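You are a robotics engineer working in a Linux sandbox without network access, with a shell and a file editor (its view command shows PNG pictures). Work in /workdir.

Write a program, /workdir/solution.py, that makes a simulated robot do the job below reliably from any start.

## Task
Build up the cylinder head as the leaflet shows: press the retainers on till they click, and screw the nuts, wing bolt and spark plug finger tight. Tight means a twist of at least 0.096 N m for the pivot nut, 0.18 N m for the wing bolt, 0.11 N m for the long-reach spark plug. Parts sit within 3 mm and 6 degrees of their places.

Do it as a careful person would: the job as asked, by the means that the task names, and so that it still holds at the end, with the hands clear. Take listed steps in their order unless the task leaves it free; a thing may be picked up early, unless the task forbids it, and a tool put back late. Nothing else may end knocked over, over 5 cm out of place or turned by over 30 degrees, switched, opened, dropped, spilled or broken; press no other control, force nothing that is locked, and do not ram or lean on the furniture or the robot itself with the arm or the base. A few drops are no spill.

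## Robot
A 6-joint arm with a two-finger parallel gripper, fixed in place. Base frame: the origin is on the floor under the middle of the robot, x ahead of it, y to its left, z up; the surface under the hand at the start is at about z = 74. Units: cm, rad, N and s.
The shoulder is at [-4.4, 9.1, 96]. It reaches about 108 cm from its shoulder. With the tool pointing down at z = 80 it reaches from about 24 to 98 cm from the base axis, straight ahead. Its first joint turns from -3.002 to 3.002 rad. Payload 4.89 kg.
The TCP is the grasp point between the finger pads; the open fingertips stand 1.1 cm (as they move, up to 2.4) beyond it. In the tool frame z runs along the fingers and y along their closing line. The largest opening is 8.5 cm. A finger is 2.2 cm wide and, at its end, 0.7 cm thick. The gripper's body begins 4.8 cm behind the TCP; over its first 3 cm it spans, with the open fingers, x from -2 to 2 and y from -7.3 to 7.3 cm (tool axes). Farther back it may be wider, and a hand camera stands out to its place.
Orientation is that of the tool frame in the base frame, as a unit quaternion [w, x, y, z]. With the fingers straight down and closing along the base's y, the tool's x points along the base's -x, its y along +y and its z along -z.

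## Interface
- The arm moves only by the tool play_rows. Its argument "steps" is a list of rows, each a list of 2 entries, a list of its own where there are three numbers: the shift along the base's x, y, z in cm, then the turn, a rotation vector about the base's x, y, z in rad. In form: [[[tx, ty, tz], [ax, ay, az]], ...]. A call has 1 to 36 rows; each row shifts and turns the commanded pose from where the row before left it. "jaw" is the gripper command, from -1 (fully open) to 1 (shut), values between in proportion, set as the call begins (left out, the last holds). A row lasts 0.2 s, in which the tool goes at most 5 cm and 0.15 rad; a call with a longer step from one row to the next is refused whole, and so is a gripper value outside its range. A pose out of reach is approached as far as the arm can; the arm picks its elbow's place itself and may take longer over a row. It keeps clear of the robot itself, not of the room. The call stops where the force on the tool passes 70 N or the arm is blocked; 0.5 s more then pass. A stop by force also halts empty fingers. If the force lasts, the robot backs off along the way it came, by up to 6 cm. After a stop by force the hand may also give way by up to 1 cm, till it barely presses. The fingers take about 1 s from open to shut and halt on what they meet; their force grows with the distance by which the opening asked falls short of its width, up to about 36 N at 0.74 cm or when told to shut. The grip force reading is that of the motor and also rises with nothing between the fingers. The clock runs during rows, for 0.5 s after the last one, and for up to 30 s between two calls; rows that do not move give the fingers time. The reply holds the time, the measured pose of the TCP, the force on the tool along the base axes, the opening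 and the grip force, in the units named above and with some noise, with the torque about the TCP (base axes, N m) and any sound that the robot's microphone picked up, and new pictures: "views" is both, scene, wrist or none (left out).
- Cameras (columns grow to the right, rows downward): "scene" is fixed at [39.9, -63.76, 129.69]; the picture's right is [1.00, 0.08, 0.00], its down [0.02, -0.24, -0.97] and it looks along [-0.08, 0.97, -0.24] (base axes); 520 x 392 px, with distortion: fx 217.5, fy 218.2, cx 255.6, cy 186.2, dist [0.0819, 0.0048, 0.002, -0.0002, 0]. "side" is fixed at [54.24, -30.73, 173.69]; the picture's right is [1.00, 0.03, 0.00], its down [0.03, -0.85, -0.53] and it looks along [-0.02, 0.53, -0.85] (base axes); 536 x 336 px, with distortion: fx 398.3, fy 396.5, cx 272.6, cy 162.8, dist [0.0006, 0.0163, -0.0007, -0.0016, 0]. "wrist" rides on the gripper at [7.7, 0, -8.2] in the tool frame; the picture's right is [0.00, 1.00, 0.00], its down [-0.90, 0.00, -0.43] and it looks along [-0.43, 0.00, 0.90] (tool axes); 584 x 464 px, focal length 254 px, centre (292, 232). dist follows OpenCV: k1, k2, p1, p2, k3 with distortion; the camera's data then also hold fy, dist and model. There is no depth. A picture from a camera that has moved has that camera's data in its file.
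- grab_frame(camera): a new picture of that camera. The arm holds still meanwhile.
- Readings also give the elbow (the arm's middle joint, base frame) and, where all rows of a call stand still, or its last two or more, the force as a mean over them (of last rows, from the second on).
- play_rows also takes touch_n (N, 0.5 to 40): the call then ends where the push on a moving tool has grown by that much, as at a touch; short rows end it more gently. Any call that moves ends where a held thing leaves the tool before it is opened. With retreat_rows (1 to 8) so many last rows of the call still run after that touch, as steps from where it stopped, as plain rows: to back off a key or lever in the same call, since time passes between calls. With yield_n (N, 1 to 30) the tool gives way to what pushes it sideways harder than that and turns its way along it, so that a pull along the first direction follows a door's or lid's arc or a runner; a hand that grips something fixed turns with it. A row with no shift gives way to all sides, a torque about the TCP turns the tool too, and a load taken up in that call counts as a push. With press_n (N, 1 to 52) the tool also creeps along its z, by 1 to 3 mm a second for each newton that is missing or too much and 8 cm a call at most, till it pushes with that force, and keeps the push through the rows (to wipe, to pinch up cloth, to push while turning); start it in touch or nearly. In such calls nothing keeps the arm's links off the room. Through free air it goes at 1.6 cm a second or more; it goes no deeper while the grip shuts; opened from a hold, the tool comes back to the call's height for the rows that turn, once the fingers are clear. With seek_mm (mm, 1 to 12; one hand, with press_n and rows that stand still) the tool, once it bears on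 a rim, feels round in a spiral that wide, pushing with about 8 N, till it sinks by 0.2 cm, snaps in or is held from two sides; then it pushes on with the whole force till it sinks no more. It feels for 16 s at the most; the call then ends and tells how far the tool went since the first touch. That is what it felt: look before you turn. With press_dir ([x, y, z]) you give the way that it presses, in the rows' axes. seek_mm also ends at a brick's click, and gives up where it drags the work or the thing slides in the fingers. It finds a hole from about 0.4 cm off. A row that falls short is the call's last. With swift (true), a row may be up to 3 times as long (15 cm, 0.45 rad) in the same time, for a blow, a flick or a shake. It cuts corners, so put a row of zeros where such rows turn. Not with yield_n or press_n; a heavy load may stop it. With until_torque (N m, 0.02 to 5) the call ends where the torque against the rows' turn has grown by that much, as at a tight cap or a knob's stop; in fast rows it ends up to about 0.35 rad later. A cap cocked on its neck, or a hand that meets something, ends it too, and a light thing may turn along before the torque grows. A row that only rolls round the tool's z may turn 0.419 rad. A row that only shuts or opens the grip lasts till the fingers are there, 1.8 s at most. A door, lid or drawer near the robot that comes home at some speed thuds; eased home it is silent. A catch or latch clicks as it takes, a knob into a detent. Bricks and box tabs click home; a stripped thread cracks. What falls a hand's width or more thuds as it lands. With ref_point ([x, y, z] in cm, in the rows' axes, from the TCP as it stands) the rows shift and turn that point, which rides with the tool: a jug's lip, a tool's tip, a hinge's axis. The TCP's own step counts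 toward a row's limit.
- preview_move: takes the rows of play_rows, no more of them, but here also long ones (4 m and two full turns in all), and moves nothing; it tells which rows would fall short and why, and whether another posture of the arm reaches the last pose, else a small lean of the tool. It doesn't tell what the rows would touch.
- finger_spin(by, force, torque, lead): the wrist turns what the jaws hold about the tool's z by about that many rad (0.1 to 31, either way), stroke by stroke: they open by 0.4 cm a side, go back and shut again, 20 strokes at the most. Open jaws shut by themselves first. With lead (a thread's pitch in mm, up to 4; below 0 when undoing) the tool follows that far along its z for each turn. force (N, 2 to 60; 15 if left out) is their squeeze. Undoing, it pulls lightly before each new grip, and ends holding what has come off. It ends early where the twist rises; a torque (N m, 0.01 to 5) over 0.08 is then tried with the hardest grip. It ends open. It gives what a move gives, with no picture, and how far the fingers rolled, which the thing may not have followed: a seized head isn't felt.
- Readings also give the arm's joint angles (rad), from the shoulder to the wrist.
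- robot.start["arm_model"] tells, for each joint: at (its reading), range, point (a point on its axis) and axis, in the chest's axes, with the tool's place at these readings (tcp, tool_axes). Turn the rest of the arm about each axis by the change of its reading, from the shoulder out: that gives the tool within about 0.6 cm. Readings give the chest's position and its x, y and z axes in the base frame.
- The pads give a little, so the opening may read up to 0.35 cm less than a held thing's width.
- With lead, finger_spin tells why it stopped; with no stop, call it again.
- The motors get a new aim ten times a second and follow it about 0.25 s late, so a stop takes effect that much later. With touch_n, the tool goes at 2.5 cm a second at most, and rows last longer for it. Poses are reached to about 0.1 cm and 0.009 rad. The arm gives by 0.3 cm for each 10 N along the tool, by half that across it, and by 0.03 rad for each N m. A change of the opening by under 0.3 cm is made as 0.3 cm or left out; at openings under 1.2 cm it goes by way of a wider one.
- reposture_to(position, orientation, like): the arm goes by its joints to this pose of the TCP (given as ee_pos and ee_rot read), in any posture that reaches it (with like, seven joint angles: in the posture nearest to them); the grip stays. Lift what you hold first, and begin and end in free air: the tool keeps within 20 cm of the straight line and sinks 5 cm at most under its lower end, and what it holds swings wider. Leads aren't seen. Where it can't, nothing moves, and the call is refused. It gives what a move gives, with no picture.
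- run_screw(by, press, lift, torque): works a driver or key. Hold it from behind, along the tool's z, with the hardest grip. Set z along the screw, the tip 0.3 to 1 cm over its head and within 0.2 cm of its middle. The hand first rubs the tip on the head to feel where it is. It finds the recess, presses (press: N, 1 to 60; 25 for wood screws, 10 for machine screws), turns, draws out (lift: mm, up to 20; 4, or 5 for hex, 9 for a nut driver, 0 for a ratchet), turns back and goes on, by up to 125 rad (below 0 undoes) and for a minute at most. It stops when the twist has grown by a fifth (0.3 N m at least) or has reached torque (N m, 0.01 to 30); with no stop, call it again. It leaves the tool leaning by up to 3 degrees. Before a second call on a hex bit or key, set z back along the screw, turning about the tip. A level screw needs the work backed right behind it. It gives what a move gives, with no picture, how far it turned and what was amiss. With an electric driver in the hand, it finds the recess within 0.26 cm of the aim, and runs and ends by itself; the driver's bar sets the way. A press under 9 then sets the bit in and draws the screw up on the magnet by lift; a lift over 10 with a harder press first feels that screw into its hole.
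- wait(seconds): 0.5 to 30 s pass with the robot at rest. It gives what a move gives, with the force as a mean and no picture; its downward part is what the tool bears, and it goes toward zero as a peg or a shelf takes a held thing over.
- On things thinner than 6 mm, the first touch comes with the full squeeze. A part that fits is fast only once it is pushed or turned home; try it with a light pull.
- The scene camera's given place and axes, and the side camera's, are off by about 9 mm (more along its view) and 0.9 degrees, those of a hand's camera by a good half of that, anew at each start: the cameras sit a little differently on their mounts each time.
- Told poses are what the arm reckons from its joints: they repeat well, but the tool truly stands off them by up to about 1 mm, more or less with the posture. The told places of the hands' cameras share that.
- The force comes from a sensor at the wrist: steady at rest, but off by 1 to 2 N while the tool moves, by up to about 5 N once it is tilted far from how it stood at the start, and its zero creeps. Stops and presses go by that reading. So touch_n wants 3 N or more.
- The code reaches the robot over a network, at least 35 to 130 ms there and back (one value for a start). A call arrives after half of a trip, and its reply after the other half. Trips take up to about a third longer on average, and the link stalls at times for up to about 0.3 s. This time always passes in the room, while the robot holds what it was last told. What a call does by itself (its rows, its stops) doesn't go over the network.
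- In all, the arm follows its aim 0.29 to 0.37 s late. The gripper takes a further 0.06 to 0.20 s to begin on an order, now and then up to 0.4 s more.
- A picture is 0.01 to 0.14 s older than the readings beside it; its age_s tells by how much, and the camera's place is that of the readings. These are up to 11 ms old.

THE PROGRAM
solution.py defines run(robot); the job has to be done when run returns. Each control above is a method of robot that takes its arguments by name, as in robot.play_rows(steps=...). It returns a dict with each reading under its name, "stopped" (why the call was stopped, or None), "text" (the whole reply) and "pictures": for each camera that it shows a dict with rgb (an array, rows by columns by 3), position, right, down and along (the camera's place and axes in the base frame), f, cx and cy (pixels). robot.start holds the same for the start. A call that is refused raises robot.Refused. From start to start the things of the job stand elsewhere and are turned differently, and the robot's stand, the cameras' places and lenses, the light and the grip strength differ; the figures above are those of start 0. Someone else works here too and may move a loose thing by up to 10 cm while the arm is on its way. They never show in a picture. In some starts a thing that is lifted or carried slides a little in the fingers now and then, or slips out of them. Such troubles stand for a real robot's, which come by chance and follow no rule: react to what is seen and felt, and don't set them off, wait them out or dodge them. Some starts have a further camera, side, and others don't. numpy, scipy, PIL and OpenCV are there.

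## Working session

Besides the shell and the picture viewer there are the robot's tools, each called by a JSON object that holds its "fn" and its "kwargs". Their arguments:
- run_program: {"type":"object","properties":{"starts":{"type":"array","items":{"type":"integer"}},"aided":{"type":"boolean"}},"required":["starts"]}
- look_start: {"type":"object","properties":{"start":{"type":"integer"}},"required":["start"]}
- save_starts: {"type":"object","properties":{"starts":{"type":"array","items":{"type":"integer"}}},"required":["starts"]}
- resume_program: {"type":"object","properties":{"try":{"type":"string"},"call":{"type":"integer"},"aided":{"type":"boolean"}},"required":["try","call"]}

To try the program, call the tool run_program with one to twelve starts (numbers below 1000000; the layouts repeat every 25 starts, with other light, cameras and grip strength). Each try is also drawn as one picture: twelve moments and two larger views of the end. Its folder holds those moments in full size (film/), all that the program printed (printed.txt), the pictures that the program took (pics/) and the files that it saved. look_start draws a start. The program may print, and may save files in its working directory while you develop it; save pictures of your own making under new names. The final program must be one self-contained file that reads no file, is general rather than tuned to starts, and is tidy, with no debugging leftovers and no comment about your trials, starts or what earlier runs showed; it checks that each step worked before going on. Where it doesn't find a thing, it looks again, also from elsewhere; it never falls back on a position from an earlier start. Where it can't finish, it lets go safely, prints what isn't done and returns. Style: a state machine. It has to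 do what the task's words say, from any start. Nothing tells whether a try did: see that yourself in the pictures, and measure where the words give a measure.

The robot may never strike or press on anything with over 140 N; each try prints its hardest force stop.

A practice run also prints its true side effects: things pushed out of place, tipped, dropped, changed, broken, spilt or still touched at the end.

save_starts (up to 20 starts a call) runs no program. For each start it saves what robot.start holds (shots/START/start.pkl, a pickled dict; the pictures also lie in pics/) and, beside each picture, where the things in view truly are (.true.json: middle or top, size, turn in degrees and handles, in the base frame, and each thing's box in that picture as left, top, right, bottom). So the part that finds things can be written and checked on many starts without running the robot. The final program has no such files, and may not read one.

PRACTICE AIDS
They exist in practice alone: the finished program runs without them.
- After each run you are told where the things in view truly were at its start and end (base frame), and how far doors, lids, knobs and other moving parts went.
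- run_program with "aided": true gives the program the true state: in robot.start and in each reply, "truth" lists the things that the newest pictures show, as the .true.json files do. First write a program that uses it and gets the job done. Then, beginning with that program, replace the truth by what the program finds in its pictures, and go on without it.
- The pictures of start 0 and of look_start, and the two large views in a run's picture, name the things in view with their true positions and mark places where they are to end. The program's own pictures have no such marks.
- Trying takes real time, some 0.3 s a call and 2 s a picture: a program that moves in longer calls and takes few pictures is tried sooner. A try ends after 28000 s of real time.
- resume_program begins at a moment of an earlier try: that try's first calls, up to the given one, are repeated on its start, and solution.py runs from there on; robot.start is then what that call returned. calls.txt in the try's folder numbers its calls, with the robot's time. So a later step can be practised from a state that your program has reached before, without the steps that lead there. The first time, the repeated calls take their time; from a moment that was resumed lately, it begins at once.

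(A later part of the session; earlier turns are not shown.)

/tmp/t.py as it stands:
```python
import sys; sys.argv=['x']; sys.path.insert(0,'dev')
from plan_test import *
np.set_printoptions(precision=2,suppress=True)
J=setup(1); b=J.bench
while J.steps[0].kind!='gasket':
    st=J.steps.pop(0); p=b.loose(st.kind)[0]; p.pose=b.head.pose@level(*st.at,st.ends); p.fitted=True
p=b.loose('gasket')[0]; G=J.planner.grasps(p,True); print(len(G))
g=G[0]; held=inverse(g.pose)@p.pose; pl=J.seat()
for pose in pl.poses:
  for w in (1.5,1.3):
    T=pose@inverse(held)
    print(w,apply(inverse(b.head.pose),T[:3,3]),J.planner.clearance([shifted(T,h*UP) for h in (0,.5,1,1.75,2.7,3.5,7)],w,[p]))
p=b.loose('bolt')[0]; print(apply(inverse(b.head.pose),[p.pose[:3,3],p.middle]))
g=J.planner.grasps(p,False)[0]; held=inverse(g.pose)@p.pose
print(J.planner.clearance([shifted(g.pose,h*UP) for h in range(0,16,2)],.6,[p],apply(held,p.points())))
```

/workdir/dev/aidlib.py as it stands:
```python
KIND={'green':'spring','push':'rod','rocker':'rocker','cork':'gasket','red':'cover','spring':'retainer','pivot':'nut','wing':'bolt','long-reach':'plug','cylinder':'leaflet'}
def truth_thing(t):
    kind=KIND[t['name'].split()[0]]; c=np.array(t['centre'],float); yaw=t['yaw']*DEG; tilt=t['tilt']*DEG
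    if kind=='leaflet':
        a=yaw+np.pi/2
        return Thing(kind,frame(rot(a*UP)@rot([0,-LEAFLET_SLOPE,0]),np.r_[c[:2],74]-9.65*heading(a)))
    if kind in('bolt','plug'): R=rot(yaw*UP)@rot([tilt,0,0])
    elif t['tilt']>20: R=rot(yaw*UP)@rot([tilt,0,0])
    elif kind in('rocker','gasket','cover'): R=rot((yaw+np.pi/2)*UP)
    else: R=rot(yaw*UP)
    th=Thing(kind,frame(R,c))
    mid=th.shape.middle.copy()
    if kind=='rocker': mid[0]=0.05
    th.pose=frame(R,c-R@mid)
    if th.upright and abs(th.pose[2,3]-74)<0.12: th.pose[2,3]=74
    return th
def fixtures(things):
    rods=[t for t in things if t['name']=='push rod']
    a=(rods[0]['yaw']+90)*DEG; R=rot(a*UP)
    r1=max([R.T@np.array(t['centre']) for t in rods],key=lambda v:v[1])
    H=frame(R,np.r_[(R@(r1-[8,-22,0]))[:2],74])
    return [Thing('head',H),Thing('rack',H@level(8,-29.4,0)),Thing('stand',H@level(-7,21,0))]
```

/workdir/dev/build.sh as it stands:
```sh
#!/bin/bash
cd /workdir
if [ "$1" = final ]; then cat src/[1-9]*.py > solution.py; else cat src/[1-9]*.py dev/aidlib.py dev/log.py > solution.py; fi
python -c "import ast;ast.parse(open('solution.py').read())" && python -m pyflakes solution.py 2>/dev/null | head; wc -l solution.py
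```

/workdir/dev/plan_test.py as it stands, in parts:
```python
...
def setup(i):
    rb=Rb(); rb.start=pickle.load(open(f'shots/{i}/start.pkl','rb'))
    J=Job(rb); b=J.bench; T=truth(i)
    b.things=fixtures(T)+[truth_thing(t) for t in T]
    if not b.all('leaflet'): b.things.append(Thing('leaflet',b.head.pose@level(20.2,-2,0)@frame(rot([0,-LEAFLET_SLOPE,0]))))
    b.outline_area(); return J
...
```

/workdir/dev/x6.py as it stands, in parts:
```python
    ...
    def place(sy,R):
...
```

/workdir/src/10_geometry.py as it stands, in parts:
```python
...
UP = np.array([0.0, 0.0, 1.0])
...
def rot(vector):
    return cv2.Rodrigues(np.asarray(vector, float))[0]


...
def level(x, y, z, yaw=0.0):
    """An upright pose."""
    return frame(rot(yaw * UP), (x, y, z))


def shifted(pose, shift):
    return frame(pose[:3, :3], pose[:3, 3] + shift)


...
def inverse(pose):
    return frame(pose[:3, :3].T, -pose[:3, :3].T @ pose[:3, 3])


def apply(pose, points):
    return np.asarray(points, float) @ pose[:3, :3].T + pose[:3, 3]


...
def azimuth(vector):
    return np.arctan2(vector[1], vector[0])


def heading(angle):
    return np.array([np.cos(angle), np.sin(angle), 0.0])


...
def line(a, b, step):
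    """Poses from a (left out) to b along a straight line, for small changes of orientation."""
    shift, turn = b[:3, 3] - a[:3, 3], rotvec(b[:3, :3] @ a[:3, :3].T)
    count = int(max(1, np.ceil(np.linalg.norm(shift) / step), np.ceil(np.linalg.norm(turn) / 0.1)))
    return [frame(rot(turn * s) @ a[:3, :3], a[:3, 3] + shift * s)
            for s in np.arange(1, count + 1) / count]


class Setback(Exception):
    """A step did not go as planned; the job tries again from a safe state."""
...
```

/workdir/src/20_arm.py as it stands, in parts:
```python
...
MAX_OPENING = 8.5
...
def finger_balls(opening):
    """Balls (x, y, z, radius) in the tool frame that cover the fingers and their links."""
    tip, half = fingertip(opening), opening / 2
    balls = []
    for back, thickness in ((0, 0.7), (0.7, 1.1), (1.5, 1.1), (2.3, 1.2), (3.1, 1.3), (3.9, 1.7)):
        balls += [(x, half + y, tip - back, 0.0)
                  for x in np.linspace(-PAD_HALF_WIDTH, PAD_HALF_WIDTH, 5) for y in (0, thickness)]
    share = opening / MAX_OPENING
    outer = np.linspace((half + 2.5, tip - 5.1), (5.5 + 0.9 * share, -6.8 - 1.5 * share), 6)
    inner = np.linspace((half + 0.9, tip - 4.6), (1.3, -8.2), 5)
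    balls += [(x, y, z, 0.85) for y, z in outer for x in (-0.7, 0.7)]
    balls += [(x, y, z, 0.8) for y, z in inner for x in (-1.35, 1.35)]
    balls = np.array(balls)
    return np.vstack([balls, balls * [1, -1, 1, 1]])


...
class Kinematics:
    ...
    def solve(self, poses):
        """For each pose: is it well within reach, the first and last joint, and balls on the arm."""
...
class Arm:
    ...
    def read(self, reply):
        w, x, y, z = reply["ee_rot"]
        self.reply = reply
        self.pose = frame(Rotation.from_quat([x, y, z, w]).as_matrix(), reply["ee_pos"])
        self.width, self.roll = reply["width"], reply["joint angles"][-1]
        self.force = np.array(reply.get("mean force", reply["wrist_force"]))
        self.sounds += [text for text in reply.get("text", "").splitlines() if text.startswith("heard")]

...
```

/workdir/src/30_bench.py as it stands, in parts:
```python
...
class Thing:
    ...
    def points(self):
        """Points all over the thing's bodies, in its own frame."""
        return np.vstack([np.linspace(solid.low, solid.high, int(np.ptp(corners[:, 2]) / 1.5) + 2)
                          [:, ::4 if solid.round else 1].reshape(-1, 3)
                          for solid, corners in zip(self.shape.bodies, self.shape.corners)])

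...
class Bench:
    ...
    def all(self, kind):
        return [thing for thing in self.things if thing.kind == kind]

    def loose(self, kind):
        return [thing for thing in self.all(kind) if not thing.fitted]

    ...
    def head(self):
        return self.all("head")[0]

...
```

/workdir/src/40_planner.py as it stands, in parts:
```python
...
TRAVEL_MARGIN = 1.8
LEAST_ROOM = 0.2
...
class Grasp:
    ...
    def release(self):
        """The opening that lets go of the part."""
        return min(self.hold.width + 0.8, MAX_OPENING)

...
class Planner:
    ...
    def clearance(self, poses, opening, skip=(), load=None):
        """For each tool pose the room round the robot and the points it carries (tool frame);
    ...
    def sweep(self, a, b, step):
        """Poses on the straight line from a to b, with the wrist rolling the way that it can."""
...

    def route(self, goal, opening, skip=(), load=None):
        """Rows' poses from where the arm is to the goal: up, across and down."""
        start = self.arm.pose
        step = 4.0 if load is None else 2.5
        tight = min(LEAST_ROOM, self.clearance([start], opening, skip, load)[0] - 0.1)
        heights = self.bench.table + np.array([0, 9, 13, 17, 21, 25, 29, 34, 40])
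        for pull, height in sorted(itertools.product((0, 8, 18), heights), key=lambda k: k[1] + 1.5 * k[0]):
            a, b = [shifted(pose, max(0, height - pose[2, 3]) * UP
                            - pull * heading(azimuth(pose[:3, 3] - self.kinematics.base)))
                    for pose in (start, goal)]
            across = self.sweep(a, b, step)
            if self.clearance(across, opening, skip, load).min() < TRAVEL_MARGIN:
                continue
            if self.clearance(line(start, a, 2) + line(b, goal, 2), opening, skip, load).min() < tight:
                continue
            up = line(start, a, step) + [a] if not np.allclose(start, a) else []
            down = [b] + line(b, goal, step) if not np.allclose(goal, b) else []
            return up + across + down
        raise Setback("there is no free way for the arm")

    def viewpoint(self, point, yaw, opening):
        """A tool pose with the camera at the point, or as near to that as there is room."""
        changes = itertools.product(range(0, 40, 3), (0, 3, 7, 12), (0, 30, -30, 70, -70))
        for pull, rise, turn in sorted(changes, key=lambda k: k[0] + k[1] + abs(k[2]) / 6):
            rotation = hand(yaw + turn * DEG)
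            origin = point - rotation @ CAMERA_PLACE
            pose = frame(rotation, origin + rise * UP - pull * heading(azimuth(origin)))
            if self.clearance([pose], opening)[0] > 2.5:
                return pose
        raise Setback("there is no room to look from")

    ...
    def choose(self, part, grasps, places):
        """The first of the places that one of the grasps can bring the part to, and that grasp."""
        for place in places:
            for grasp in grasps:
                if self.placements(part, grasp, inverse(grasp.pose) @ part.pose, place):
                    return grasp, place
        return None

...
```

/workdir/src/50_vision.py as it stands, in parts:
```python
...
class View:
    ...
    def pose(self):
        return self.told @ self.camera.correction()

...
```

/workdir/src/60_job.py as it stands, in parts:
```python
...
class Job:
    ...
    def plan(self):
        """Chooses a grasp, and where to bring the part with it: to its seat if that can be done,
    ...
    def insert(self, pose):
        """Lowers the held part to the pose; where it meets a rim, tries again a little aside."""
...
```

```bash
cd /workdir; python - <<'EOF'
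p='/workdir/src/20_arm.py'; s=open(p).read()
s=s.replace('''    inner = np.linspace((half + 0.9, tip - 4.6), (1.3, -8.2), 5)
''','''    inner = np.linspace((0.9, half + 0.9, tip - 4.6), (1.35, 1.3, -8.2), 5)
''')
s=s.replace("balls += [(x, y, z, 0.8) for y, z in inner for x in (-1.35, 1.35)]","balls += [(side * x, y, z, 0.8) for x, y, z in inner for side in (-1, 1)]")
open(p,'w').write(s)
p='/workdir/src/40_planner.py'; s=open(p).read()
s=s.replace("self.hold.width + 0.8, MAX_OPENING)","self.hold.width + 0.7, MAX_OPENING)")
open(p,'w').write(s)
EOF
cat >> /tmp/t.py <<'EOF'
J=setup(1); b=J.bench
while J.steps[0].kind!='bolt':
    st=J.steps.pop(0); p=b.loose(st.kind)[0]; p.pose=b.head.pose@level(*st.at,st.ends); p.fitted=True
J.choose(); J.plan(); p=J.part; g=J.grasp; held=inverse(g.pose)@p.pose; P=J.planner
start=shifted(g.pose,4*UP); goal=shifted(J.place.pose,3.6*UP)@inverse(held); load=apply(held,p.points())
print(start,goal,P.kinematics.solve([start,goal])[2])
for h in (17,25,34):
    a,c=[shifted(x,(74+h-x[2,3])*UP) for x in (start,goal)]
    print(P.clearance(P.sweep(a,c,2.5),.6,[p],load),P.clearance(line(start,a,2)+line(c,goal,2),.6,[p],load))
EOF
python /tmp/t.py
```

```text
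8
1.5 [ 5.03  0.   13.24] [0.2  0.42 0.42 0.42 0.65 0.65 2.97]
1.3 [ 5.03  0.   13.24] [0.23 0.46 0.46 0.46 0.67 0.67 2.99]
1.5 [-5.03  0.   13.24] [0.38 0.51 0.68 0.89 0.93 0.93 3.08]
1.3 [-5.03  0.   13.24] [0.41 0.58 0.75 0.93 0.98 0.98 3.11]
[[ 9.31  1.83  0.27]
 [ 8.8  -3.    0.7 ]]
[0.21 1.31 1.69 2.03 1.65 1.85 3.28 3.5 ]
[[ -0.1   -0.92  -0.37  80.56]
 [ -0.99   0.1    0.04 -23.9 ]
 [  0.     0.37  -0.93  80.87]
 [  0.     0.     0.     1.  ]] [[  1.     0.03  -0.08  60.  ]
 [ -0.    -0.93  -0.37 -43.15]
 [ -0.09   0.37  -0.92  80.89]
 [  0.     0.     0.     1.  ]] [-1.89  2.34]
[ 1.39  0.88  0.29  0.   -0.15 -0.1   0.08  0.48  1.05  1.58  1.66  1.8
  2.08  2.43  2.74  3.11  3.5   3.5   3.5   3.5   3.5   3.5   3.5   3.5
  3.5   3.5   3.5   3.5   3.5   3.5   3.5   3.5   3.5   3.5   3.5   3.5
  3.5 ] [0.73 1.1  1.39 1.67 1.67 1.67 3.5  3.5  3.5  3.5  3.5  3.5 ]
[-99.    3.5   3.5   3.5   3.5   3.5   3.5   3.5   3.5   3.5   3.5   3.5
   3.5   3.5   3.5   3.5   3.5   3.5   3.5   3.5   3.5   3.5   3.5   3.5
   3.5   3.5   3.5   3.5   3.5   3.5   3.5   3.5   3.5   3.5   3.5   3.5
   3.5] [  0.76   1.11   1.49   1.67   1.67   1.67   1.85   3.07 -99.   -99.
   3.5    3.5    3.5    3.5    3.5    3.5    3.5    3.5    3.5    3.5 ]
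[-99.  -99.  -99.  -99.  -99.  -99.  -99.    3.5   3.5   3.5   3.5   3.5
   3.5   3.5   3.5   3.5   3.5   3.5   3.5   3.5   3.5   3.5   3.5   3.5
   3.5   3.5   3.5   3.5   3.5   3.5   3.5   3.5   3.5   3.5   3.5   3.5
   3.5] [  0.79   1.15   1.52   1.67   1.67   1.67   2.34 -99.   -99.   -99.
 -99.   -99.   -99.   -99.     3.5    3.5    3.5    3.5    3.5    3.5
   3.5    3.5    3.5    3.5    3.5    3.5    3.5    3.5 ]
```

```bash
cd /workdir; python - <<'EOF'
p='/workdir/src/40_planner.py'; s=open(p).read()
i=s.index('    def route('); j=s.index('    def viewpoint(')
s=s[:i]+'''    def route(self, goal, opening, skip=(), load=None):
        """Rows' poses from where the arm is to the goal: up, across and down."""
        start = self.arm.pose
        step = 4.0 if load is None else 2.5
        tight = np.minimum(LEAST_ROOM, self.clearance([start, goal], opening, skip, load) - 0.1).clip(-1)

        def free(end, via, least):
            leg = line(end, via, 1.5)
            wanted = np.minimum(1.0, least + [0.1 * np.linalg.norm(pose[:3, 3] - end[:3, 3]) for pose in leg])
            return (self.clearance(leg, opening, skip, load) >= wanted).all()

        ways = itertools.product((0, 9, 13, 17, 21, 25, 29, 34, 40), (0, 8, 18), (0, 14, -14))
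        for height, pull, aside in sorted(ways, key=lambda way: way[0] + 1.5 * way[1] + 2 * abs(way[2])):
            a, b = [shifted(pose, max(0, self.bench.table + height - pose[2, 3]) * UP
                            + rot(azimuth(pose[:3, 3]) * UP) @ (-pull, aside, 0)) for pose in (start, goal)]
            across = self.sweep(a, b, step)
            if (self.clearance(across, opening, skip, load).min() >= TRAVEL_MARGIN
                    and free(start, a, tight[0]) and free(goal, b, tight[1])):
                up = line(start, a, step) + [a] if not np.allclose(start, a) else []
                down = [b] + line(b, goal, step) if not np.allclose(goal, b) else []
                return up + across + down
        raise Setback("there is no free way for the arm")

'''+s[j:]
open(p,'w').write(s)
EOF
(python dev/plan_test.py 0 13 > /tmp/f1.txt 2>&1 &) ; python dev/plan_test.py 13 25 > /tmp/f2.txt 2>&1; sleep 8; cat /tmp/f1.txt /tmp/f2.txt | grep -E "NO|MISS|Error" | cut -c1-300; head -1 /tmp/f1.txt; dev/build.sh
```

```text
1 5.7s ['retainer:seat(h0 t0 c0.0 room0.41)', 'retainer:table(h0 t12 c0.9)>seat(h0 t0 c0.0 room0.41)', 'rocker:table(h0 t24 c1.8)>seat(h0 t0 c0.0)', 'gasket:seat(h1 t0 c0.1 room0.39)', 'bolt:NOROUTE>table(h1 t22 c5.0)>rack(h1 t45 c0.0)>seat(h0 t0 c0.1)']
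3 4.9s ['retainer:seat(h0 t0 c0.0 room0.41)', 'retainer:seat(h0 t0 c0.0 room0.41)', 'gasket:seat(h0 t0 c0.2 room0.39)', 'bolt:table(h1 t0 c0.2)>rack(h1 t45 c0.1)>seat(h0 t0 c0.2)', 'plug:NOROUTE>table(h4 t17 c3.4)>seat(h1 t45 c0.1)']
0 3.1s ['retainer:seat(h0 t0 c0.4 room0.41)', 'retainer:seat(h0 t0 c0.0 room0.41)', 'rocker:table(h0 t24 c1.7)>seat(h0 t0 c0.1)', 'rocker:table(h0 t12 c0.9)>seat(h0 t0 c0.2)', 'gasket:seat(h1 t0 c0.1 room0.39)', 'bolt:table(h1 t0 c0.4)>rack(h1 t45 c0.2)>seat(h0 t0 c0.1)']
1859 solution.py
```

```bash
cd /workdir; cat > /tmp/t.py <<'EOF'
import sys; sys.argv=['x']; sys.path.insert(0,'dev')
from plan_test import *
np.set_printoptions(precision=1,suppress=True,linewidth=200)
for lay,kind in ((1,'bolt'),(3,'plug')):
    J=setup(lay); b=J.bench
    while J.steps[0].kind!=kind:
        st=J.steps.pop(0); p=b.loose(st.kind)[0]; p.pose=b.head.pose@level(*st.at,st.ends); p.fitted=True
    J.choose(); J.plan(); p=J.part; g=J.grasp; held=inverse(g.pose)@p.pose; P=J.planner
    start=shifted(g.pose,4*UP); goal=shifted(J.place.pose,3.6*UP)@inverse(held); load=apply(held,p.points())
    print(apply(inverse(b.head.pose),[p.pose[:3,3],p.middle,start[:3,3],goal[:3,3]]),start[:3,2]@b.head.pose[:3,:3],P.kinematics.solve([start,goal])[2])
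    for h,aside in ((9,0),(9,14),(9,-14),(17,0),(17,-14),(21,0),(25,0)):
        a,c=[shifted(x,max(0,74+h-x[2,3])*UP+rot(azimuth(x[:3,3])*UP)@(0,aside,0)) for x in (start,goal)]
        print(h,aside,P.clearance(P.sweep(a,c,2.5),g.hold.width,[p],load).min().round(1),P.clearance(line(start,a,1.5),g.hold.width,[p],load),P.clearance(line(goal,c,1.5),g.hold.width,[p],load).min().round(1))
EOF
python /tmp/t.py
```

```text
[[  9.3   1.8   0.3]
 [  8.8  -3.    0.7]
 [  9.6  -3.9   6.9]
 [-11.  -23.2   6.9]] [-0.4  0.  -0.9] [-1.9  2.3]
9 0 -3.3 [0.7 0.9] 3.5
9 14 -4.2 [1.1 1.5 1.9 2.3 2.7 3.1 3.5 3.5 3.5 3.5] -2.6
9 -14 2.0 [0.3 0.1 0.5 1.6 1.9 1.7 2.  2.4 2.1 1.9] 3.5
17 0 -0.2 [0.7 1.  1.3 1.5 1.7 1.7 1.7] 3.5
17 -14 3.5 [0.4 0.2 0.2 1.  1.9 1.6 1.3 1.7 2.5 3.5 3.5 3.5] 3.5
21 0 1.7 [0.7 1.  1.3 1.5 1.7 1.7 1.7 1.7 1.9 2.8] 3.5
25 0 -99.0 [  0.7   0.9   1.2   1.5   1.7   1.7   1.7   1.7   1.8   2.6 -99.  -99.  -99. ] 3.5
[[  7.3  -8.7   1.8]
 [  6.9  -4.7   1.8]
 [  7.6  -8.2   7.8]
 [ -9.6 -24.4   7.2]] [-0.2  0.2 -1. ] [1.  2.1]
9 0 -0.2 [0.8] 3.5
9 14 -3.8 [ 0.4 -0.7 -1.3 -1.1 -0.8 -0.4 -0.   0.3  0.7  1.1] -0.1
9 -14 3.5 [0.7 0.3 0.1 0.6 0.9 1.  0.7 0.7 1.6 2.9] 3.5
17 0 -0.4 [0.8 0.6 0.5 0.5 0.5 0.5 0.5] 3.5
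17 -14 3.5 [0.6 0.4 0.1 0.  0.5 1.6 2.8 3.5 3.5 3.5 3.5 3.5] 3.5
21 0 1.2 [0.8 0.5 0.5 0.5 0.5 0.5 0.5 0.5 1.7] 3.5
25 0 3.5 [0.8 0.5 0.5 0.5 0.5 0.5 0.5 0.5 1.4 2.7 3.5 3.5] 3.5
```

```bash
cd /workdir; python - <<'EOF'
p='/workdir/src/40_planner.py'; s=open(p).read()
old=s[s.index("        ways = itertools.product((0, 9"):s.index("            across = self.sweep(a, b, step)")]
new='''        def via(end, height, pull, away):
            origin = end[:3, 3]
            shift = max(0, self.bench.table + height - origin[2]) * UP - pull * heading(azimuth(origin))
            if away:
                shift += away * heading(azimuth(origin - self.bench.head.pose[:3, 3]))
            return shifted(end, shift)

        ways = itertools.product((0, 9, 13, 17, 21, 25, 29, 34, 40), (0, 8, 18),
                                 (0, 5, 12) if self.bench.all("head") else (0,))
        for way in sorted(ways, key=lambda way: way[0] + 1.5 * way[1] + 2 * way[2]):
            a, b = via(start, *way), via(goal, *way)
'''
s=s.replace(old,new).replace("def free(end, via, least):\n            leg = line(end, via, 1.5)","def free(end, corner, least):\n            leg = line(end, corner, 1.5)")
open(p,'w').write(s)
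EOF
(python dev/plan_test.py 1 2 > /tmp/f1.txt 2>&1 &) ; python dev/plan_test.py 3 4 > /tmp/f2.txt 2>&1; sleep 2; cat /tmp/f1.txt /tmp/f2.txt | grep -E "NO|MISS|Error" | cut -c1-400; dev/build.sh
```

```text
1 5.3s ['retainer:seat(h0 t0 c0.0 room0.41)', 'retainer:table(h0 t12 c0.9)>seat(h0 t0 c0.0 room0.41)', 'rocker:table(h0 t24 c1.8)>seat(h0 t0 c0.0)', 'gasket:seat(h1 t0 c0.1 room0.39)', 'bolt:NOROUTE>table(h1 t22 c5.0)>rack(h1 t45 c0.0)>seat(h0 t0 c0.1)']
1866 solution.py
```

{"fn": "run_program", "kwargs": {"starts": [5], "aided": true}}

```text
start 5: the program ran to its end; ended at 1676 s after 895 calls; force stops 0; side effects: none; picture: runs/030_start5/film.png
truly, at the start (base frame, cm): green valve spring middle [42.7, 34.1, 75.2], turned 114.0 degrees; push rod middle [67.9, 36.8, 79.2], turned -45.0 degrees; rocker arm middle [55.2, 56.4, 74.7], turned 40.0 degrees; green valve spring middle [29.0, 43.4, 75.2], turned 16.0 degrees; push rod middle [71.1, 33.6, 79.2], turned -45.0 degrees; rocker arm middle [63.2, 52.1, 74.7], turned 34.0 degrees; cork cover gasket middle [26.6, 57.3, 75.5], turned -40.0 degrees; red rocker cover middle [29.1, 76.6, 78.0], turned 60.0 degrees; spring retainer middle [67.9, 43.5, 74.5], turned 10.0 degrees; pivot nut middle [69.6, 19.3, 74.6], turned -99.0 degrees; spring retainer middle [52.8, 27.3, 74.5], turned -50.0 degrees; pivot nut middle [61.4, 36.8, 74.6], turned -135.0 degrees; wing bolt middle [73.6, 45.7, 74.7], turned -136.0 degrees; long-reach spark plug middle [66.6, 14.8, 75.0], turned 27.0 degrees
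truly, at the end (base frame, cm): green valve spring middle [50.4, 46.7, 85.2], turned -166.0 degrees; push rod middle [46.8, 43.1, 82.7], turned 30.0 degrees; rocker arm middle [48.5, 44.8, 88.3], turned -45.0 degrees; green valve spring middle [46.7, 50.4, 85.2], turned -13.0 degrees; push rod middle [43.1, 46.9, 82.7], turned 30.0 degrees; rocker arm middle [44.9, 48.5, 88.3], turned -45.0 degrees; cork cover gasket middle [46.7, 46.7, 84.1], turned -45.0 degrees; red rocker cover middle [46.7, 46.7, 88.3], turned 135.0 degrees; spring retainer middle [46.7, 50.3, 86.7], turned -5.0 degrees; pivot nut middle [44.8, 48.5, 89.6], turned -147.0 degrees; spring retainer middle [50.3, 46.7, 86.7], turned 9.0 degrees; pivot nut middle [48.5, 44.8, 89.6], turned -90.0 degrees; wing bolt middle [76.3, 31.2, 77.2], turned 110.0 degrees; long-reach spark plug middle [66.6, 14.8, 75.0], turned 27.0 degrees
Not done, as the wing bolt was not found: wing bolt, spark plug
left 2 calls 895 cpu 72 | #61 search spring | rod/seat 13 calls | #511 fetch(bolt): the fingers met something beside the wing bolt | #520 fetch(bolt): the fingers met something beside the wing bolt | #529 fetch(bolt): the fingers met something beside the wing bolt | bolt/rack 87 calls | #630 put(bolt): the wing bolt did not go into its place | bolt/rack 87 calls | #719 put(bolt): the wing bolt did not go into its place | bolt/rack 87 calls | #808 put(bolt): the wing bolt did not go into its place | bolt/rack 41 calls | #851 put(bolt): the part slipped out of the fingers | #852 search bolt | #860 search bolt | #894 search(bolt): the wing bolt was not found
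```

```bash
cd /workdir; grep -v "^    #" runs/030_start5/log.txt | grep -v "^==" | cut -c1-330 | head -120
```

```text
STOCK gasket 0.81 (26.59,57.37,74.66); cover 0.69 (29.11,76.64,77.12); head 0.64 (48.15,45.22,81.09); rack 0.61 (73.09,31.44,74.64); stand 0.00 (26.59,57.37,73.82); rod 0.50 (67.86,36.78,78.28); rod 0.45 (71.05,33.60,78.29); spring 0.78 (42.72,34.18,74.33); rocker 0.61 (63.20,52.21,73.79); spring 0.60 (28.98,43.39,74.33); bolt 0
TABLE 73.13 -> 74.05 head (46.66,46.70,74.00) yaw 44.96 cam (-0.21,0.14,0.25,0.28,-0.25,0.17)
PLAN spring -> seat hold 0 tilt 0 open 3.9 cost 0.0 cpu 0.1
CONF spring False like 0.09 moved(-0.32,0.34,0.00) err (-1.00,5.42,0.04) tilt 0/0
NOTE search spring
STOCK spring 0.41 (43.44,29.13,75.24) MISSING []
PLAN spring -> seat hold 0 tilt 0 open 3.9 cost 0.0 cpu 0.1
CONF spring True like 0.86 moved(0.02,0.02,-0.00) err (0.06,0.05,0.04) tilt 0/0
PLAN spring -> seat hold 0 tilt 0 open 3.9 cost 0.0 cpu 0.1
CONF spring True like 0.69 moved(0.00,0.01,-0.00) err (0.06,0.06,0.04) tilt 0/0
PLAN spring -> seat hold 0 tilt 0 open 3.9 cost 0.0 cpu 0.1
HAND spring change(-0.02,0.01,0.05) rot(0.01,-0.21,-0.00) prior-err (0.03,0.04,-0.06) tilt 0/0 err (0.01,0.05,-0.01) tilt 0/0
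INS spring seat calls 4 d(0.01,0.01,-0.05)
INSP spring like 0.77 off(0.06,0.02,-0.01) rot(0.43,-0.27,0.00) err (-0.04,0.04,0.07) tilt 1/0 truth [50.4, 46.7, 85.2] y-166 t0
PLAN spring -> seat hold 0 tilt 0 open 3.9 cost 0.0 cpu 0.1
CONF spring True like 0.88 moved(-0.02,-0.01,0.00) err (-0.04,-0.01,0.05) tilt 0/0
PLAN spring -> seat hold 0 tilt 0 open 3.9 cost 0.0 cpu 0.1
CONF spring True like 0.90 moved(0.01,0.01,0.01) err (-0.03,-0.01,0.05) tilt 0/0
PLAN spring -> seat hold 0 tilt 0 open 3.9 cost 0.0 cpu 0.1
HAND spring change(0.03,0.01,0.06) rot(-0.00,-0.07,0.00) prior-err (-0.06,-0.03,-0.01) tilt 0/0 err (-0.02,-0.03,0.05) tilt 0/0
INS spring seat calls 4 d(-0.00,0.01,-0.02)
INSP spring like 0.76 off(0.06,0.04,-0.08) rot(0.21,0.03,-0.00) err (-0.02,0.04,0.00) tilt 0/0 truth [46.7, 50.4, 85.2] y-13 t0
PLAN retainer -> seat hold 0 tilt 0 open 4.0 cost 0.0 cpu 0.1
CONF retainer True like 0.68 moved(0.06,0.01,-0.00) err (0.04,0.10,0.08) tilt 0/0
PLAN retainer -> seat hold 0 tilt 0 open 4.0 cost 0.0 cpu 0.1
CONF retainer True like 0.51 moved(-0.01,-0.00,-0.01) err (0.02,0.10,0.07) tilt 0/0
PLAN retainer -> seat hold 0 tilt 0 open 4.0 cost 0.0 cpu 0.1
HAND retainer change(-0.05,0.01,-0.02) rot(0.01,-0.00,0.00) prior-err (0.01,-0.02,-0.04) tilt 0/0 err (-0.05,-0.01,-0.06) tilt 0/0
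INS retainer seat calls 4 d(0.01,0.01,0.12)
INSP retainer like 0.63 off(0.02,0.02,-0.07) rot(-0.03,0.04,0.00) err (0.03,0.02,-0.05) tilt 0/0 truth [50.3, 46.7, 86.7] y9 t0
PLAN retainer -> seat hold 0 tilt 0 open 4.0 cost 0.0 cpu 0.1
CONF retainer True like 0.54 moved(0.00,0.01,-0.00) err (0.02,0.06,0.06) tilt 0/0
PLAN retainer -> seat hold 0 tilt 0 open 4.0 cost 0.0 cpu 0.1
CONF retainer True like 0.66 moved(0.01,0.01,0.00) err (0.03,0.07,0.06) tilt 0/0
PLAN retainer -> seat hold 0 tilt 0 open 4.0 cost 0.0 cpu 0.1
HAND retainer change(-0.02,0.00,0.02) rot(0.00,0.06,0.00) prior-err (-0.00,0.00,-0.02) tilt 0/1 err (-0.02,0.01,-0.00) tilt 0/1
INS retainer seat calls 4 d(0.01,0.01,0.05)
INSP retainer like 0.64 off(0.01,0.03,-0.05) rot(-0.04,0.03,-0.00) err (-0.06,0.11,-0.03) tilt 0/0 truth [46.7, 50.3, 86.7] y-5 t0
PLAN rod -> seat hold 0 tilt 0 open 2.2 cost 0.0 cpu 0.1
CONF rod True like 0.56 moved(0.01,0.01,0.00) err (-0.02,-0.01,0.00) tilt 1/0
PLAN rod -> seat hold 0 tilt 0 open 2.2 cost 0.0 cpu 0.1
CONF rod True like 0.64 moved(-0.01,0.00,-0.03) err (-0.04,-0.01,-0.03) tilt 1/0
PLAN rod -> seat hold 0 tilt 0 open 2.2 cost 0.0 cpu 0.1
HAND rod change(-0.15,0.01,-0.00) rot(-0.00,-0.85,0.00) prior-err (-0.00,0.04,0.08) tilt 0/0 err (-0.08,0.05,0.08) tilt 1/0
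INS rod seat calls 5 d(0.04,0.02,-0.04)
INSP rod like 0.50 off(-0.03,0.02,-0.06) rot(0.08,-0.08,-0.00) err (-0.05,0.05,-0.04) tilt 0/0 truth [46.8, 43.1, 82.7] y30 t0
PLAN rod -> seat hold 0 tilt 0 open 2.2 cost 0.0 cpu 0.1
CONF rod True like 0.48 moved(0.00,0.01,0.00) err (-0.05,0.01,0.01) tilt 1/0
PLAN rod -> seat hold 0 tilt 0 open 2.2 cost 0.0 cpu 0.1
CONF rod True like 0.70 moved(-0.00,0.01,-0.03) err (-0.05,0.02,-0.02) tilt 1/0
PLAN rod -> seat hold 0 tilt 0 open 2.2 cost 0.0 cpu 0.1
HAND rod change(0.46,0.01,-0.00) rot(-0.02,2.51,0.00) prior-err (-0.04,0.03,0.11) tilt 0/0 err (0.19,0.03,0.11) tilt 3/0
INS rod seat calls 13 d(-0.10,-0.02,-0.05)
INSP rod like 0.50 off(0.02,0.02,-0.06) rot(-0.20,-0.07,-0.00) err (0.02,-0.01,-0.03) tilt 0/0 truth [43.1, 46.9, 82.7] y30 t0
PLAN rocker -> seat hold 0 tilt 0 open 3.5 cost 0.4 cpu 0.0
CONF rocker True like 0.93 moved(-0.02,-0.06,0.00) err (-0.08,0.11,0.00) tilt 0/0
PLAN rocker -> seat hold 0 tilt 0 open 3.5 cost 0.0 cpu 0.0
CONF rocker True like 0.72 moved(0.01,0.01,0.00) err (-0.07,0.12,0.00) tilt 0/0
PLAN rocker -> seat hold 0 tilt 0 open 3.5 cost 0.0 cpu 0.0
HAND rocker change(0.04,0.02,0.02) rot(-0.01,-0.08,0.10) prior-err (-0.06,0.04,0.04) tilt 0/1 err (-0.01,0.07,0.06) tilt 0/1
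INS rocker seat calls 4 d(-0.03,0.00,0.01)
INSP rocker like 0.58 off(0.07,0.04,-0.06) rot(0.11,-0.00,-0.37) err (0.05,0.17,-0.05) tilt 0/0 truth [48.5, 44.8, 88.3] y-45 t0
PLAN rocker -> seat hold 0 tilt 0 open 3.5 cost 0.4 cpu 0.0
CONF rocker True like 0.92 moved(0.01,0.02,0.00) err (-0.03,0.19,0.01) tilt 0/0
PLAN rocker -> seat hold 0 tilt 0 open 3.5 cost 0.0 cpu 0.0
CONF rocker True like 0.67 moved(-0.01,-0.01,-0.00) err (-0.04,0.18,0.00) tilt 0/0
PLAN rocker -> seat hold 0 tilt 0 open 3.5 cost 0.0 cpu 0.0
HAND rocker change(0.06,0.02,0.01) rot(0.01,-0.14,-0.07) prior-err (-0.10,0.01,0.06) tilt 0/0 err (-0.04,0.03,0.07) tilt 0/0
INS rocker seat calls 4 d(0.04,0.04,0.02)
INSP rocker like 0.54 off(0.10,0.02,-0.06) rot(0.03,-0.08,0.22) err (0.02,0.16,-0.04) tilt 0/0 truth [44.9, 48.5, 88.3] y-45 t0
PLAN nut -> seat hold 1 tilt 0 open 3.3 cost 0.0 cpu 0.1
CONF nut True like 0.32 moved(0.01,0.01,-0.00) err (0.03,0.05,0.03) tilt 0/0
PLAN nut -> seat hold 1 tilt 0 open 3.3 cost 0.0 cpu 0.1
CONF nut True like 0.37 moved(-0.00,0.01,-0.00) err (0.02,0.05,0.03) tilt 0/0
PLAN nut -> seat hold 1 tilt 0 open 3.3 cost 0.0 cpu 0.1
HAND nut change(0.01,0.02,0.01) rot(0.00,-0.00,0.02) prior-err (0.00,0.01,0.02) tilt 0/0 err (0.01,0.03,0.03) tilt 0/0
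INS nut seat calls 4 d(-0.03,-0.02,0.20)
INSP nut like 0.64 off(0.03,0.02,-0.03) rot(0.05,-0.06,-0.19) err (0.00,0.10,0.00) tilt 0/0 truth [48.5, 44.8, 89.6] y-90 t0
PLAN nut -> seat hold 0 tilt 0 open 3.3 cost 0.1 cpu 0.1
CONF nut True like 0.91 moved(0.01,-0.01,0.00) err (-0.01,0.06,0.03) tilt 0/0
PLAN nut -> seat hold 2 tilt 0 open 3.3 cost 0.0 cpu 0.1
CONF nut True like 0.32 moved(0.01,-0.01,0.00) err (-0.01,0.05,0.03) tilt 0/0
PLAN nut -> seat hold 2 tilt 0 open 3.3 cost 0.1 cpu 0.1
CONF nut True like 0.36 moved(0.01,-0.00,0.00) err (0.00,0.05,0.04) tilt 0/0
PLAN nut -> seat hold 2 tilt 0 open 3.3 cost 0.0 cpu 0.1
HAND nut change(0.00,0.01,0.00) rot(-0.01,0.06,0.01) prior-err (-0.02,-0.05,0.02) tilt 0/0 err (-0.02,-0.05,0.03) tilt 0/0
INS nut seat calls 4 d(0.01,-0.03,0.21)
INSP nut like 0.62 off(0.03,-0.02,-0.03) rot(0.19,-0.06,-5.04) err (0.05,0.05,0.01) tilt 0/0 truth [44.8, 48.5, 89.6] y-147 t0
PLAN gasket -> seat hold 0 tilt 0 open 2.3 cost 0.1 cpu 0.0
CONF gasket True like 0.84 moved(0.01,-0.01,0.01) err (-0.00,0.05,0.08) tilt 0/0
PLAN gasket -> seat hold 0 tilt 0 open 2.3 cost 0.0 cpu 0.0
CONF gasket True like 0.88 moved(-0.00,0.01,0.02) err (-0.00,0.06,0.10) tilt 0/0
PLAN gasket -> seat hold 0 tilt 0 open 2.3 cost 0.0 cpu 0.0
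HAND gasket change(0.05,0.03,0.04) rot(-0.13,-0.00,0.07) prior-err (-0.10,0.02,-0.11) tilt 0/0 err (-0.06,0.05,-0.07) tilt 0/0
INS gasket seat calls 4 d(-0.08,0.01,0.06)
INSP gasket like 0.73 off(0.06,-0.06,-0.04) rot(-0.01,0.03,0.48) err (0.05,0.01,0.07) tilt 0/0 truth [46.7, 46.7, 84.1] y-45 t0
PLAN cover -> seat hold 1 tilt 0 open 6.2 cost 0.1 cpu 0.0
CONF cover True like 0.87 moved(-0.03,0.04,0.01) err (-0.02,0.08,0.05) tilt 0/0
PLAN cover -> seat hold 1 tilt 0 open 6.2 cost 0.0 cpu 0.0
CONF cover True like 0.75 moved(-0.01,0.01,-0.02) err (-0.03,0.09,0.03) tilt 0/0
PLAN cover -> seat hold 1 tilt 0 open 6.2 cost 0.0 cpu 0.0
HAND cover change(-0.08,0.02,0.08) rot(-0.07,0.05,-0.05) prior-err (0.15,0.02,0.03) tilt 0/0 err (0.07,0.04,0.11) tilt 0/0
INS cover seat calls 4 d(0.01,-0.00,-0.08)
INSP cover like 0.78 off(0.04,0.03,-0.16) rot(0.09,-0.06,0.20) err (-0.03,0.04,-0.07) tilt 0/0 truth [46.7, 46.7, 88.3] y135 t0
PLAN bolt -> rack hold 1 tilt 30 open 1.4 cost 4.2 cpu 0.0
CONF bolt True like 0.70 moved(-0.01,-0.02,0.03) err (0.04,-0.06,-0.05) tilt 83/85
PLAN bolt -> rack hold 1 tilt 30 open 1.4 cost 3.5 cpu 0.0
CONF bolt True like 0.53 moved(-0.03,-0.01,-0.08) err (0.01,-0.07,-0.13) tilt 83/85
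PLAN bolt -> rack hold 1 tilt 30 open 1.4 cost 3.8 cpu 0.0
NOTE fetch(bolt): the fingers met something beside the wing bolt
PLAN bolt -> rack hold 1 tilt 30 open 1.4 cost 3.8 cpu 0.0
CONF bolt True like 0.66 moved(0.02,-0.01,0.00) err (0.03,-0.08,-0.12) tilt 83/85
PLAN bolt -> rack hold 1 tilt 30 open 1.4 cost 3.8 cpu 0.0
CONF bolt True like 0.44 moved(-0.00,0.05,-0.02) err (0.03,-0.03,-0.14) tilt 81/85
PLAN bolt -> rack hold 1 tilt 30 open 1.4 cost 3.5 cpu 0.0
NOTE fetch(bolt): the fingers met something beside the wing bolt
PLAN bolt -> rack hold 1 tilt 30 open 1.4 cost 3.5 cpu 0.0
CONF bolt True like 0.68 moved(-0.01,0.01,0.02) err (0.02,-0.02,-0.12) tilt 81/85
PLAN bolt -> rack hold 1 tilt 30 open 1.4 cost 3.6 cpu 0.0
CONF bolt True like 0.50 moved(-0.00,0.02,-0.02) err (0.02,0.00,-0.14) tilt 80/85
```

```bash
cd /workdir; ls -la --time-style=full-iso runs/030_start5 | head; grep -v "^    #" runs/030_start5/log.txt | grep -v "^==" | cut -c1-200 | sed -n '121,145p'; awk '/#505 /,/#548 /' runs/030_start5/log.txt | grep "#" | cut -c1-170
```

```text
total 18908
drwxr-xr-x  4 agent agent     4096 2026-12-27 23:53:43.943975478 +0000 .
drwxr-xr-x 42 agent agent     4096 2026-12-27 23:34:31.639933362 +0000 ..
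-rw-r--r--  1 agent agent    19945 1970-01-01 00:00:00.000000000 +0000 calls.txt
drwxr-xr-x  2 agent agent     4096 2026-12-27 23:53:43.779975472 +0000 film
-rw-r--r--  1 agent agent  1513757 1970-01-01 00:00:00.000000000 +0000 film.png
-rw-r--r--  1 agent agent   102806 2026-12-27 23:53:11.687974299 +0000 log.txt
drwxr-xr-x  2 agent agent    12288 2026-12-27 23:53:04.929285808 +0000 pics
-rw-r--r--  1 agent agent      728 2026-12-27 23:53:11.687974299 +0000 printed.txt
-rw-r--r--  1 agent agent    91756 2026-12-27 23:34:31.649020095 +0000 solution.py
PLAN bolt -> rack hold 1 tilt 30 open 1.4 cost 3.4 cpu 0.0
NOTE fetch(bolt): the fingers met something beside the wing bolt
PLAN bolt -> rack hold 1 tilt 30 open 1.4 cost 3.4 cpu 0.0
CONF bolt True like 0.65 moved(-0.01,-0.03,0.01) err (0.00,-0.03,-0.13) tilt 80/85
PLAN bolt -> rack hold 1 tilt 30 open 1.4 cost 3.5 cpu 0.0
CONF bolt True like 0.49 moved(0.02,0.04,0.01) err (0.03,0.01,-0.12) tilt 80/85
PLAN bolt -> rack hold 1 tilt 30 open 1.4 cost 3.4 cpu 0.0
HAND bolt change(0.04,0.04,-0.02) rot(-0.12,0.24,0.15) prior-err (-0.09,-0.02,0.12) tilt 0/5 err (-0.06,-0.00,0.11) tilt 0/5
HAND bolt change(0.05,0.01,-0.06) rot(-0.06,0.59,0.07) prior-err (-0.02,-0.02,0.12) tilt 0/6 err (0.00,-0.02,0.11) tilt 1/6
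HAND bolt change(0.07,0.01,-0.09) rot(-0.06,0.91,0.08) prior-err (-0.05,0.02,0.10) tilt 0/7 err (-0.03,0.02,0.07) tilt 1/7
INS bolt rack calls 87 d(0.31,0.18,3.70)
NOTE put(bolt): the wing bolt did not go into its place
HAND bolt change(0.06,-0.00,-0.07) rot(-0.02,0.76,0.03) prior-err (-0.01,-0.01,0.09) tilt 0/7 err (0.01,-0.02,0.07) tilt 1/7
HAND bolt change(0.06,0.00,-0.08) rot(-0.04,0.79,0.05) prior-err (-0.01,0.01,0.09) tilt 0/8 err (0.01,0.01,0.06) tilt 1/8
HAND bolt change(0.06,-0.01,-0.08) rot(-0.02,0.70,0.02) prior-err (-0.00,0.01,0.08) tilt 0/9 err (0.02,-0.00,0.05) tilt 1/9
INS bolt rack calls 87 d(0.22,0.24,3.66)
NOTE put(bolt): the wing bolt did not go into its place
HAND bolt change(0.08,0.01,0.00) rot(-0.05,0.38,0.07) prior-err (-0.01,0.01,0.08) tilt 0/10 err (0.05,0.02,0.11) tilt 1/10
HAND bolt change(0.03,0.02,0.06) rot(-0.06,-0.23,0.08) prior-err (0.04,0.02,0.21) tilt 0/10 err (0.08,0.03,0.25) tilt 1/10
HAND bolt change(-0.00,-0.01,0.03) rot(0.02,-0.23,-0.02) prior-err (0.14,0.09,0.23) tilt 0/12 err (0.15,0.08,0.25) tilt 0/12
INS bolt rack calls 87 d(0.33,0.18,3.45)
NOTE put(bolt): the wing bolt did not go into its place
HAND bolt change(0.03,-0.00,-0.01) rot(0.00,0.19,-0.00) prior-err (0.06,0.02,0.26) tilt 0/14 err (0.08,0.02,0.26) tilt 0/14
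HAND bolt change(0.05,0.00,-0.05) rot(-0.05,0.54,0.06) prior-err (0.08,0.03,0.36) tilt 0/16 err (0.11,0.03,0.34) tilt 0/16
INS bolt rack calls 41 d(-0.14,-0.22,-0.35)
    #505 t1056 n24 {'jaw': 0.6705882352941177} p(68.25,51.18,82.53) w1.36 f(-0.60,-0.30,-0.30) tq0.01 r-1.83  
    #506 t1057 n1 {'views': 'wrist'} p(68.25,51.18,82.55) w1.36 f(-0.52,-0.61,-0.26) tq0.01 r-1.83  
    #507 t1059 n5 {'jaw': 0.6705882352941177} p(72.62,46.67,81.75) w1.36 f(-0.70,-0.80,-1.70) tq0.06 r-1.77  
    #508 t1060 n1 {'views': 'wrist'} p(72.62,46.66,81.75) w1.36 f(-0.70,-0.60,-1.79) tq0.06 r-1.77  
    #509 t1062 n2 {'jaw': 0.6705882352941177} p(72.65,46.76,81.75) w1.36 f(-0.80,-0.50,-1.50) tq0.06 r-1.78  
    #510 t1064 n10 {'touch_n': 4.0} p(72.50,46.70,77.73) w1.36 f(-0.60,-0.30,-1.30) tq0.06 r-1.78  
    #511 t1066 n7 {'touch_n': 4.0} p(72.51,46.74,77.11) w1.36 f(-0.30,-0.40,-1.80) tq0.06 r-1.78 stopped in row 7: the force on the tool chang 
== recover #511 bolt cpu 59
    #512 t1068 n1 {'jaw': 0.4917647058823529} p(72.50,46.73,77.10) w2.16 f(-0.28,-0.48,-1.76) tq0.08 r-1.78  
    #513 t1070 n8  p(72.47,46.70,82.08) w2.16 f(-1.00,-0.30,-1.90) tq0.05 r-1.78  
== choose #513 bolt cpu 59
== fetch #513 bolt cpu 59
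    #514 t1072 n5 {'jaw': 0.6705882352941177} p(68.27,51.12,82.78) w1.36 f(-0.60,-1.20,-1.10) tq0.01 r-1.83  
    #515 t1073 n1 {'views': 'wrist'} p(68.27,51.11,82.78) w1.36 f(-0.43,-1.13,-0.86) tq0.01 r-1.83  
    #516 t1075 n5 {'jaw': 0.6705882352941177} p(72.52,46.69,81.87) w1.36 f(-0.60,-0.40,-1.70) tq0.05 r-1.78  
    #517 t1076 n1 {'views': 'wrist'} p(72.52,46.68,81.84) w1.36 f(-0.60,-0.35,-1.79) tq0.05 r-1.78  
    #518 t1078 n2 {'jaw': 0.6705882352941177} p(72.63,46.76,81.76) w1.36 f(-0.40,-0.20,-1.90) tq0.04 r-1.77  
    #519 t1081 n11 {'touch_n': 4.0} p(72.54,46.75,77.74) w1.36 f(0.10,-1.00,-1.60) tq0.05 r-1.77  
    #520 t1083 n7 {'touch_n': 4.0} p(72.58,46.81,77.15) w1.36 f(-0.60,-1.00,-2.30) tq0.08 r-1.77 stopped in row 7: the force on the tool chang 
== recover #520 bolt cpu 61
    #521 t1084 n1 {'jaw': 0.4917647058823529} p(72.54,46.73,77.14) w2.16 f(-0.61,-0.74,-2.26) tq0.05 r-1.77  
    #522 t1087 n8  p(72.54,46.70,82.12) w2.16 f(-0.40,-0.60,-2.00) tq0.04 r-1.77  
== choose #522 bolt cpu 61
== fetch #522 bolt cpu 61
    #523 t1088 n5 {'jaw': 0.6705882352941177} p(68.25,51.21,82.67) w1.36 f(-0.90,-0.90,-0.90) tq0.00 r-1.82  
    #524 t1089 n1 {'views': 'wrist'} p(68.25,51.21,82.67) w1.36 f(-0.91,-0.62,-0.87) tq-0.01 r-1.82  
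    #525 t1092 n5 {'jaw': 0.6705882352941177} p(72.52,46.78,81.81) w1.36 f(-0.60,-0.20,-1.80) tq0.04 r-1.77  
    #526 t1092 n1 {'views': 'wrist'} p(72.54,46.76,81.80) w1.36 f(-0.45,-0.13,-1.54) tq0.05 r-1.77  
    #527 t1094 n2 {'jaw': 0.6705882352941177} p(72.53,46.76,81.70) w1.36 f(-0.70,-0.80,-1.70) tq0.10 r-1.78  
    #528 t1097 n10 {'touch_n': 4.0} p(72.65,46.84,77.77) w1.36 f(-0.10,-0.70,-1.50) tq0.05 r-1.78  
    #529 t1099 n7 {'touch_n': 4.0} p(72.57,46.76,77.04) w1.36 f(-1.00,-1.10,-1.40) tq0.06 r-1.78 stopped in row 7: the force on the tool chang 
== recover #529 bolt cpu 62
    #530 t1101 n1 {'jaw': 0.4917647058823529} p(72.57,46.76,77.04) w2.16 f(-0.83,-0.46,-1.62) tq0.04 r-1.78  
    #531 t1103 n8  p(72.57,46.73,82.06) w2.16 f(-0.60,-0.10,-2.40) tq0.03 r-1.78  
== choose #531 bolt cpu 62
== fetch #531 bolt cpu 62
    #532 t1105 n5 {'jaw': 0.6705882352941177} p(68.30,51.27,82.65) w1.36 f(-0.60,-0.40,-0.80) tq-0.01 r-1.81  
    #533 t1106 n1 {'views': 'wrist'} p(68.30,51.27,82.64) w1.36 f(-0.49,-0.30,-0.63) tq-0.02 r-1.81  
    #534 t1108 n5 {'jaw': 0.6705882352941177} p(72.54,46.77,81.75) w1.36 f(0.20,0.20,-1.90) tq-0.01 r-1.77  
    #535 t1109 n1 {'views': 'wrist'} p(72.51,46.75,81.77) w1.36 f(-0.30,-0.30,-2.05) tq0.03 r-1.77  
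    #536 t1111 n2 {'jaw': 0.6705882352941177} p(72.60,46.72,81.76) w1.36 f(-0.30,0.00,-2.20) tq0.02 r-1.77  
    #537 t1114 n11 {'touch_n': 4.0} p(72.61,46.80,77.79) w1.36 f(-0.40,0.10,-2.20) tq0.03 r-1.76  
    #538 t1116 n7 {'touch_n': 4.0} p(72.59,46.80,76.98) w1.36 f(-0.40,-0.40,-1.80) tq0.06 r-1.77 stopped in row 7: the force on the tool chang 
    #539 t1117 n1  p(72.60,46.85,77.10) w1.36 f(-0.50,-0.10,-1.70) tq0.04 r-1.77  
    #540 t1119 n1 {'jaw': 1.0} p(72.60,46.86,77.10) w0.56 f(-0.39,-0.17,-1.64) tq0.02 r-1.77  
    #541 t1120 n1  p(72.60,46.85,77.10) w0.56 f(-0.31,-0.12,-1.73) tq0.02 r-1.77  
    #542 t1122 n8  p(72.60,46.80,81.07) w0.56 f(-0.30,-0.30,-2.50) tq0.01 r-1.77  
== put #542 bolt cpu 63
    #543 t1128 n28  p(72.39,29.45,85.51) w0.56 f(0.70,-2.80,-0.50) tq0.36 r-0.03  
    #544 t1129 n1 {'views': 'wrist'} p(72.39,29.45,85.52) w0.56 f(0.65,-2.83,-0.60) tq0.33 r-0.03  
    #545 t1131 n3 {'touch_n': 4.0} p(72.39,29.47,84.60) w0.56 f(0.40,-2.80,-0.80) tq0.33 r-0.03  
    #546 t1132 n3 {'touch_n': 4.0} p(72.35,29.36,84.15) w0.56 f(0.60,-3.30,-0.50) tq0.41 r-0.03  
    #547 t1134 n33 {'touch_n': 4.0} p(72.38,29.38,83.76) w0.56 f(0.60,-3.30,0.20) tq0.41 r-0.03 stopped in row 7: the force on the tool chang 
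    #548 t1136 n4  p(72.38,29.37,84.60) w0.56 f(0.70,-2.80,-0.90) tq0.32 r-0.03  
```

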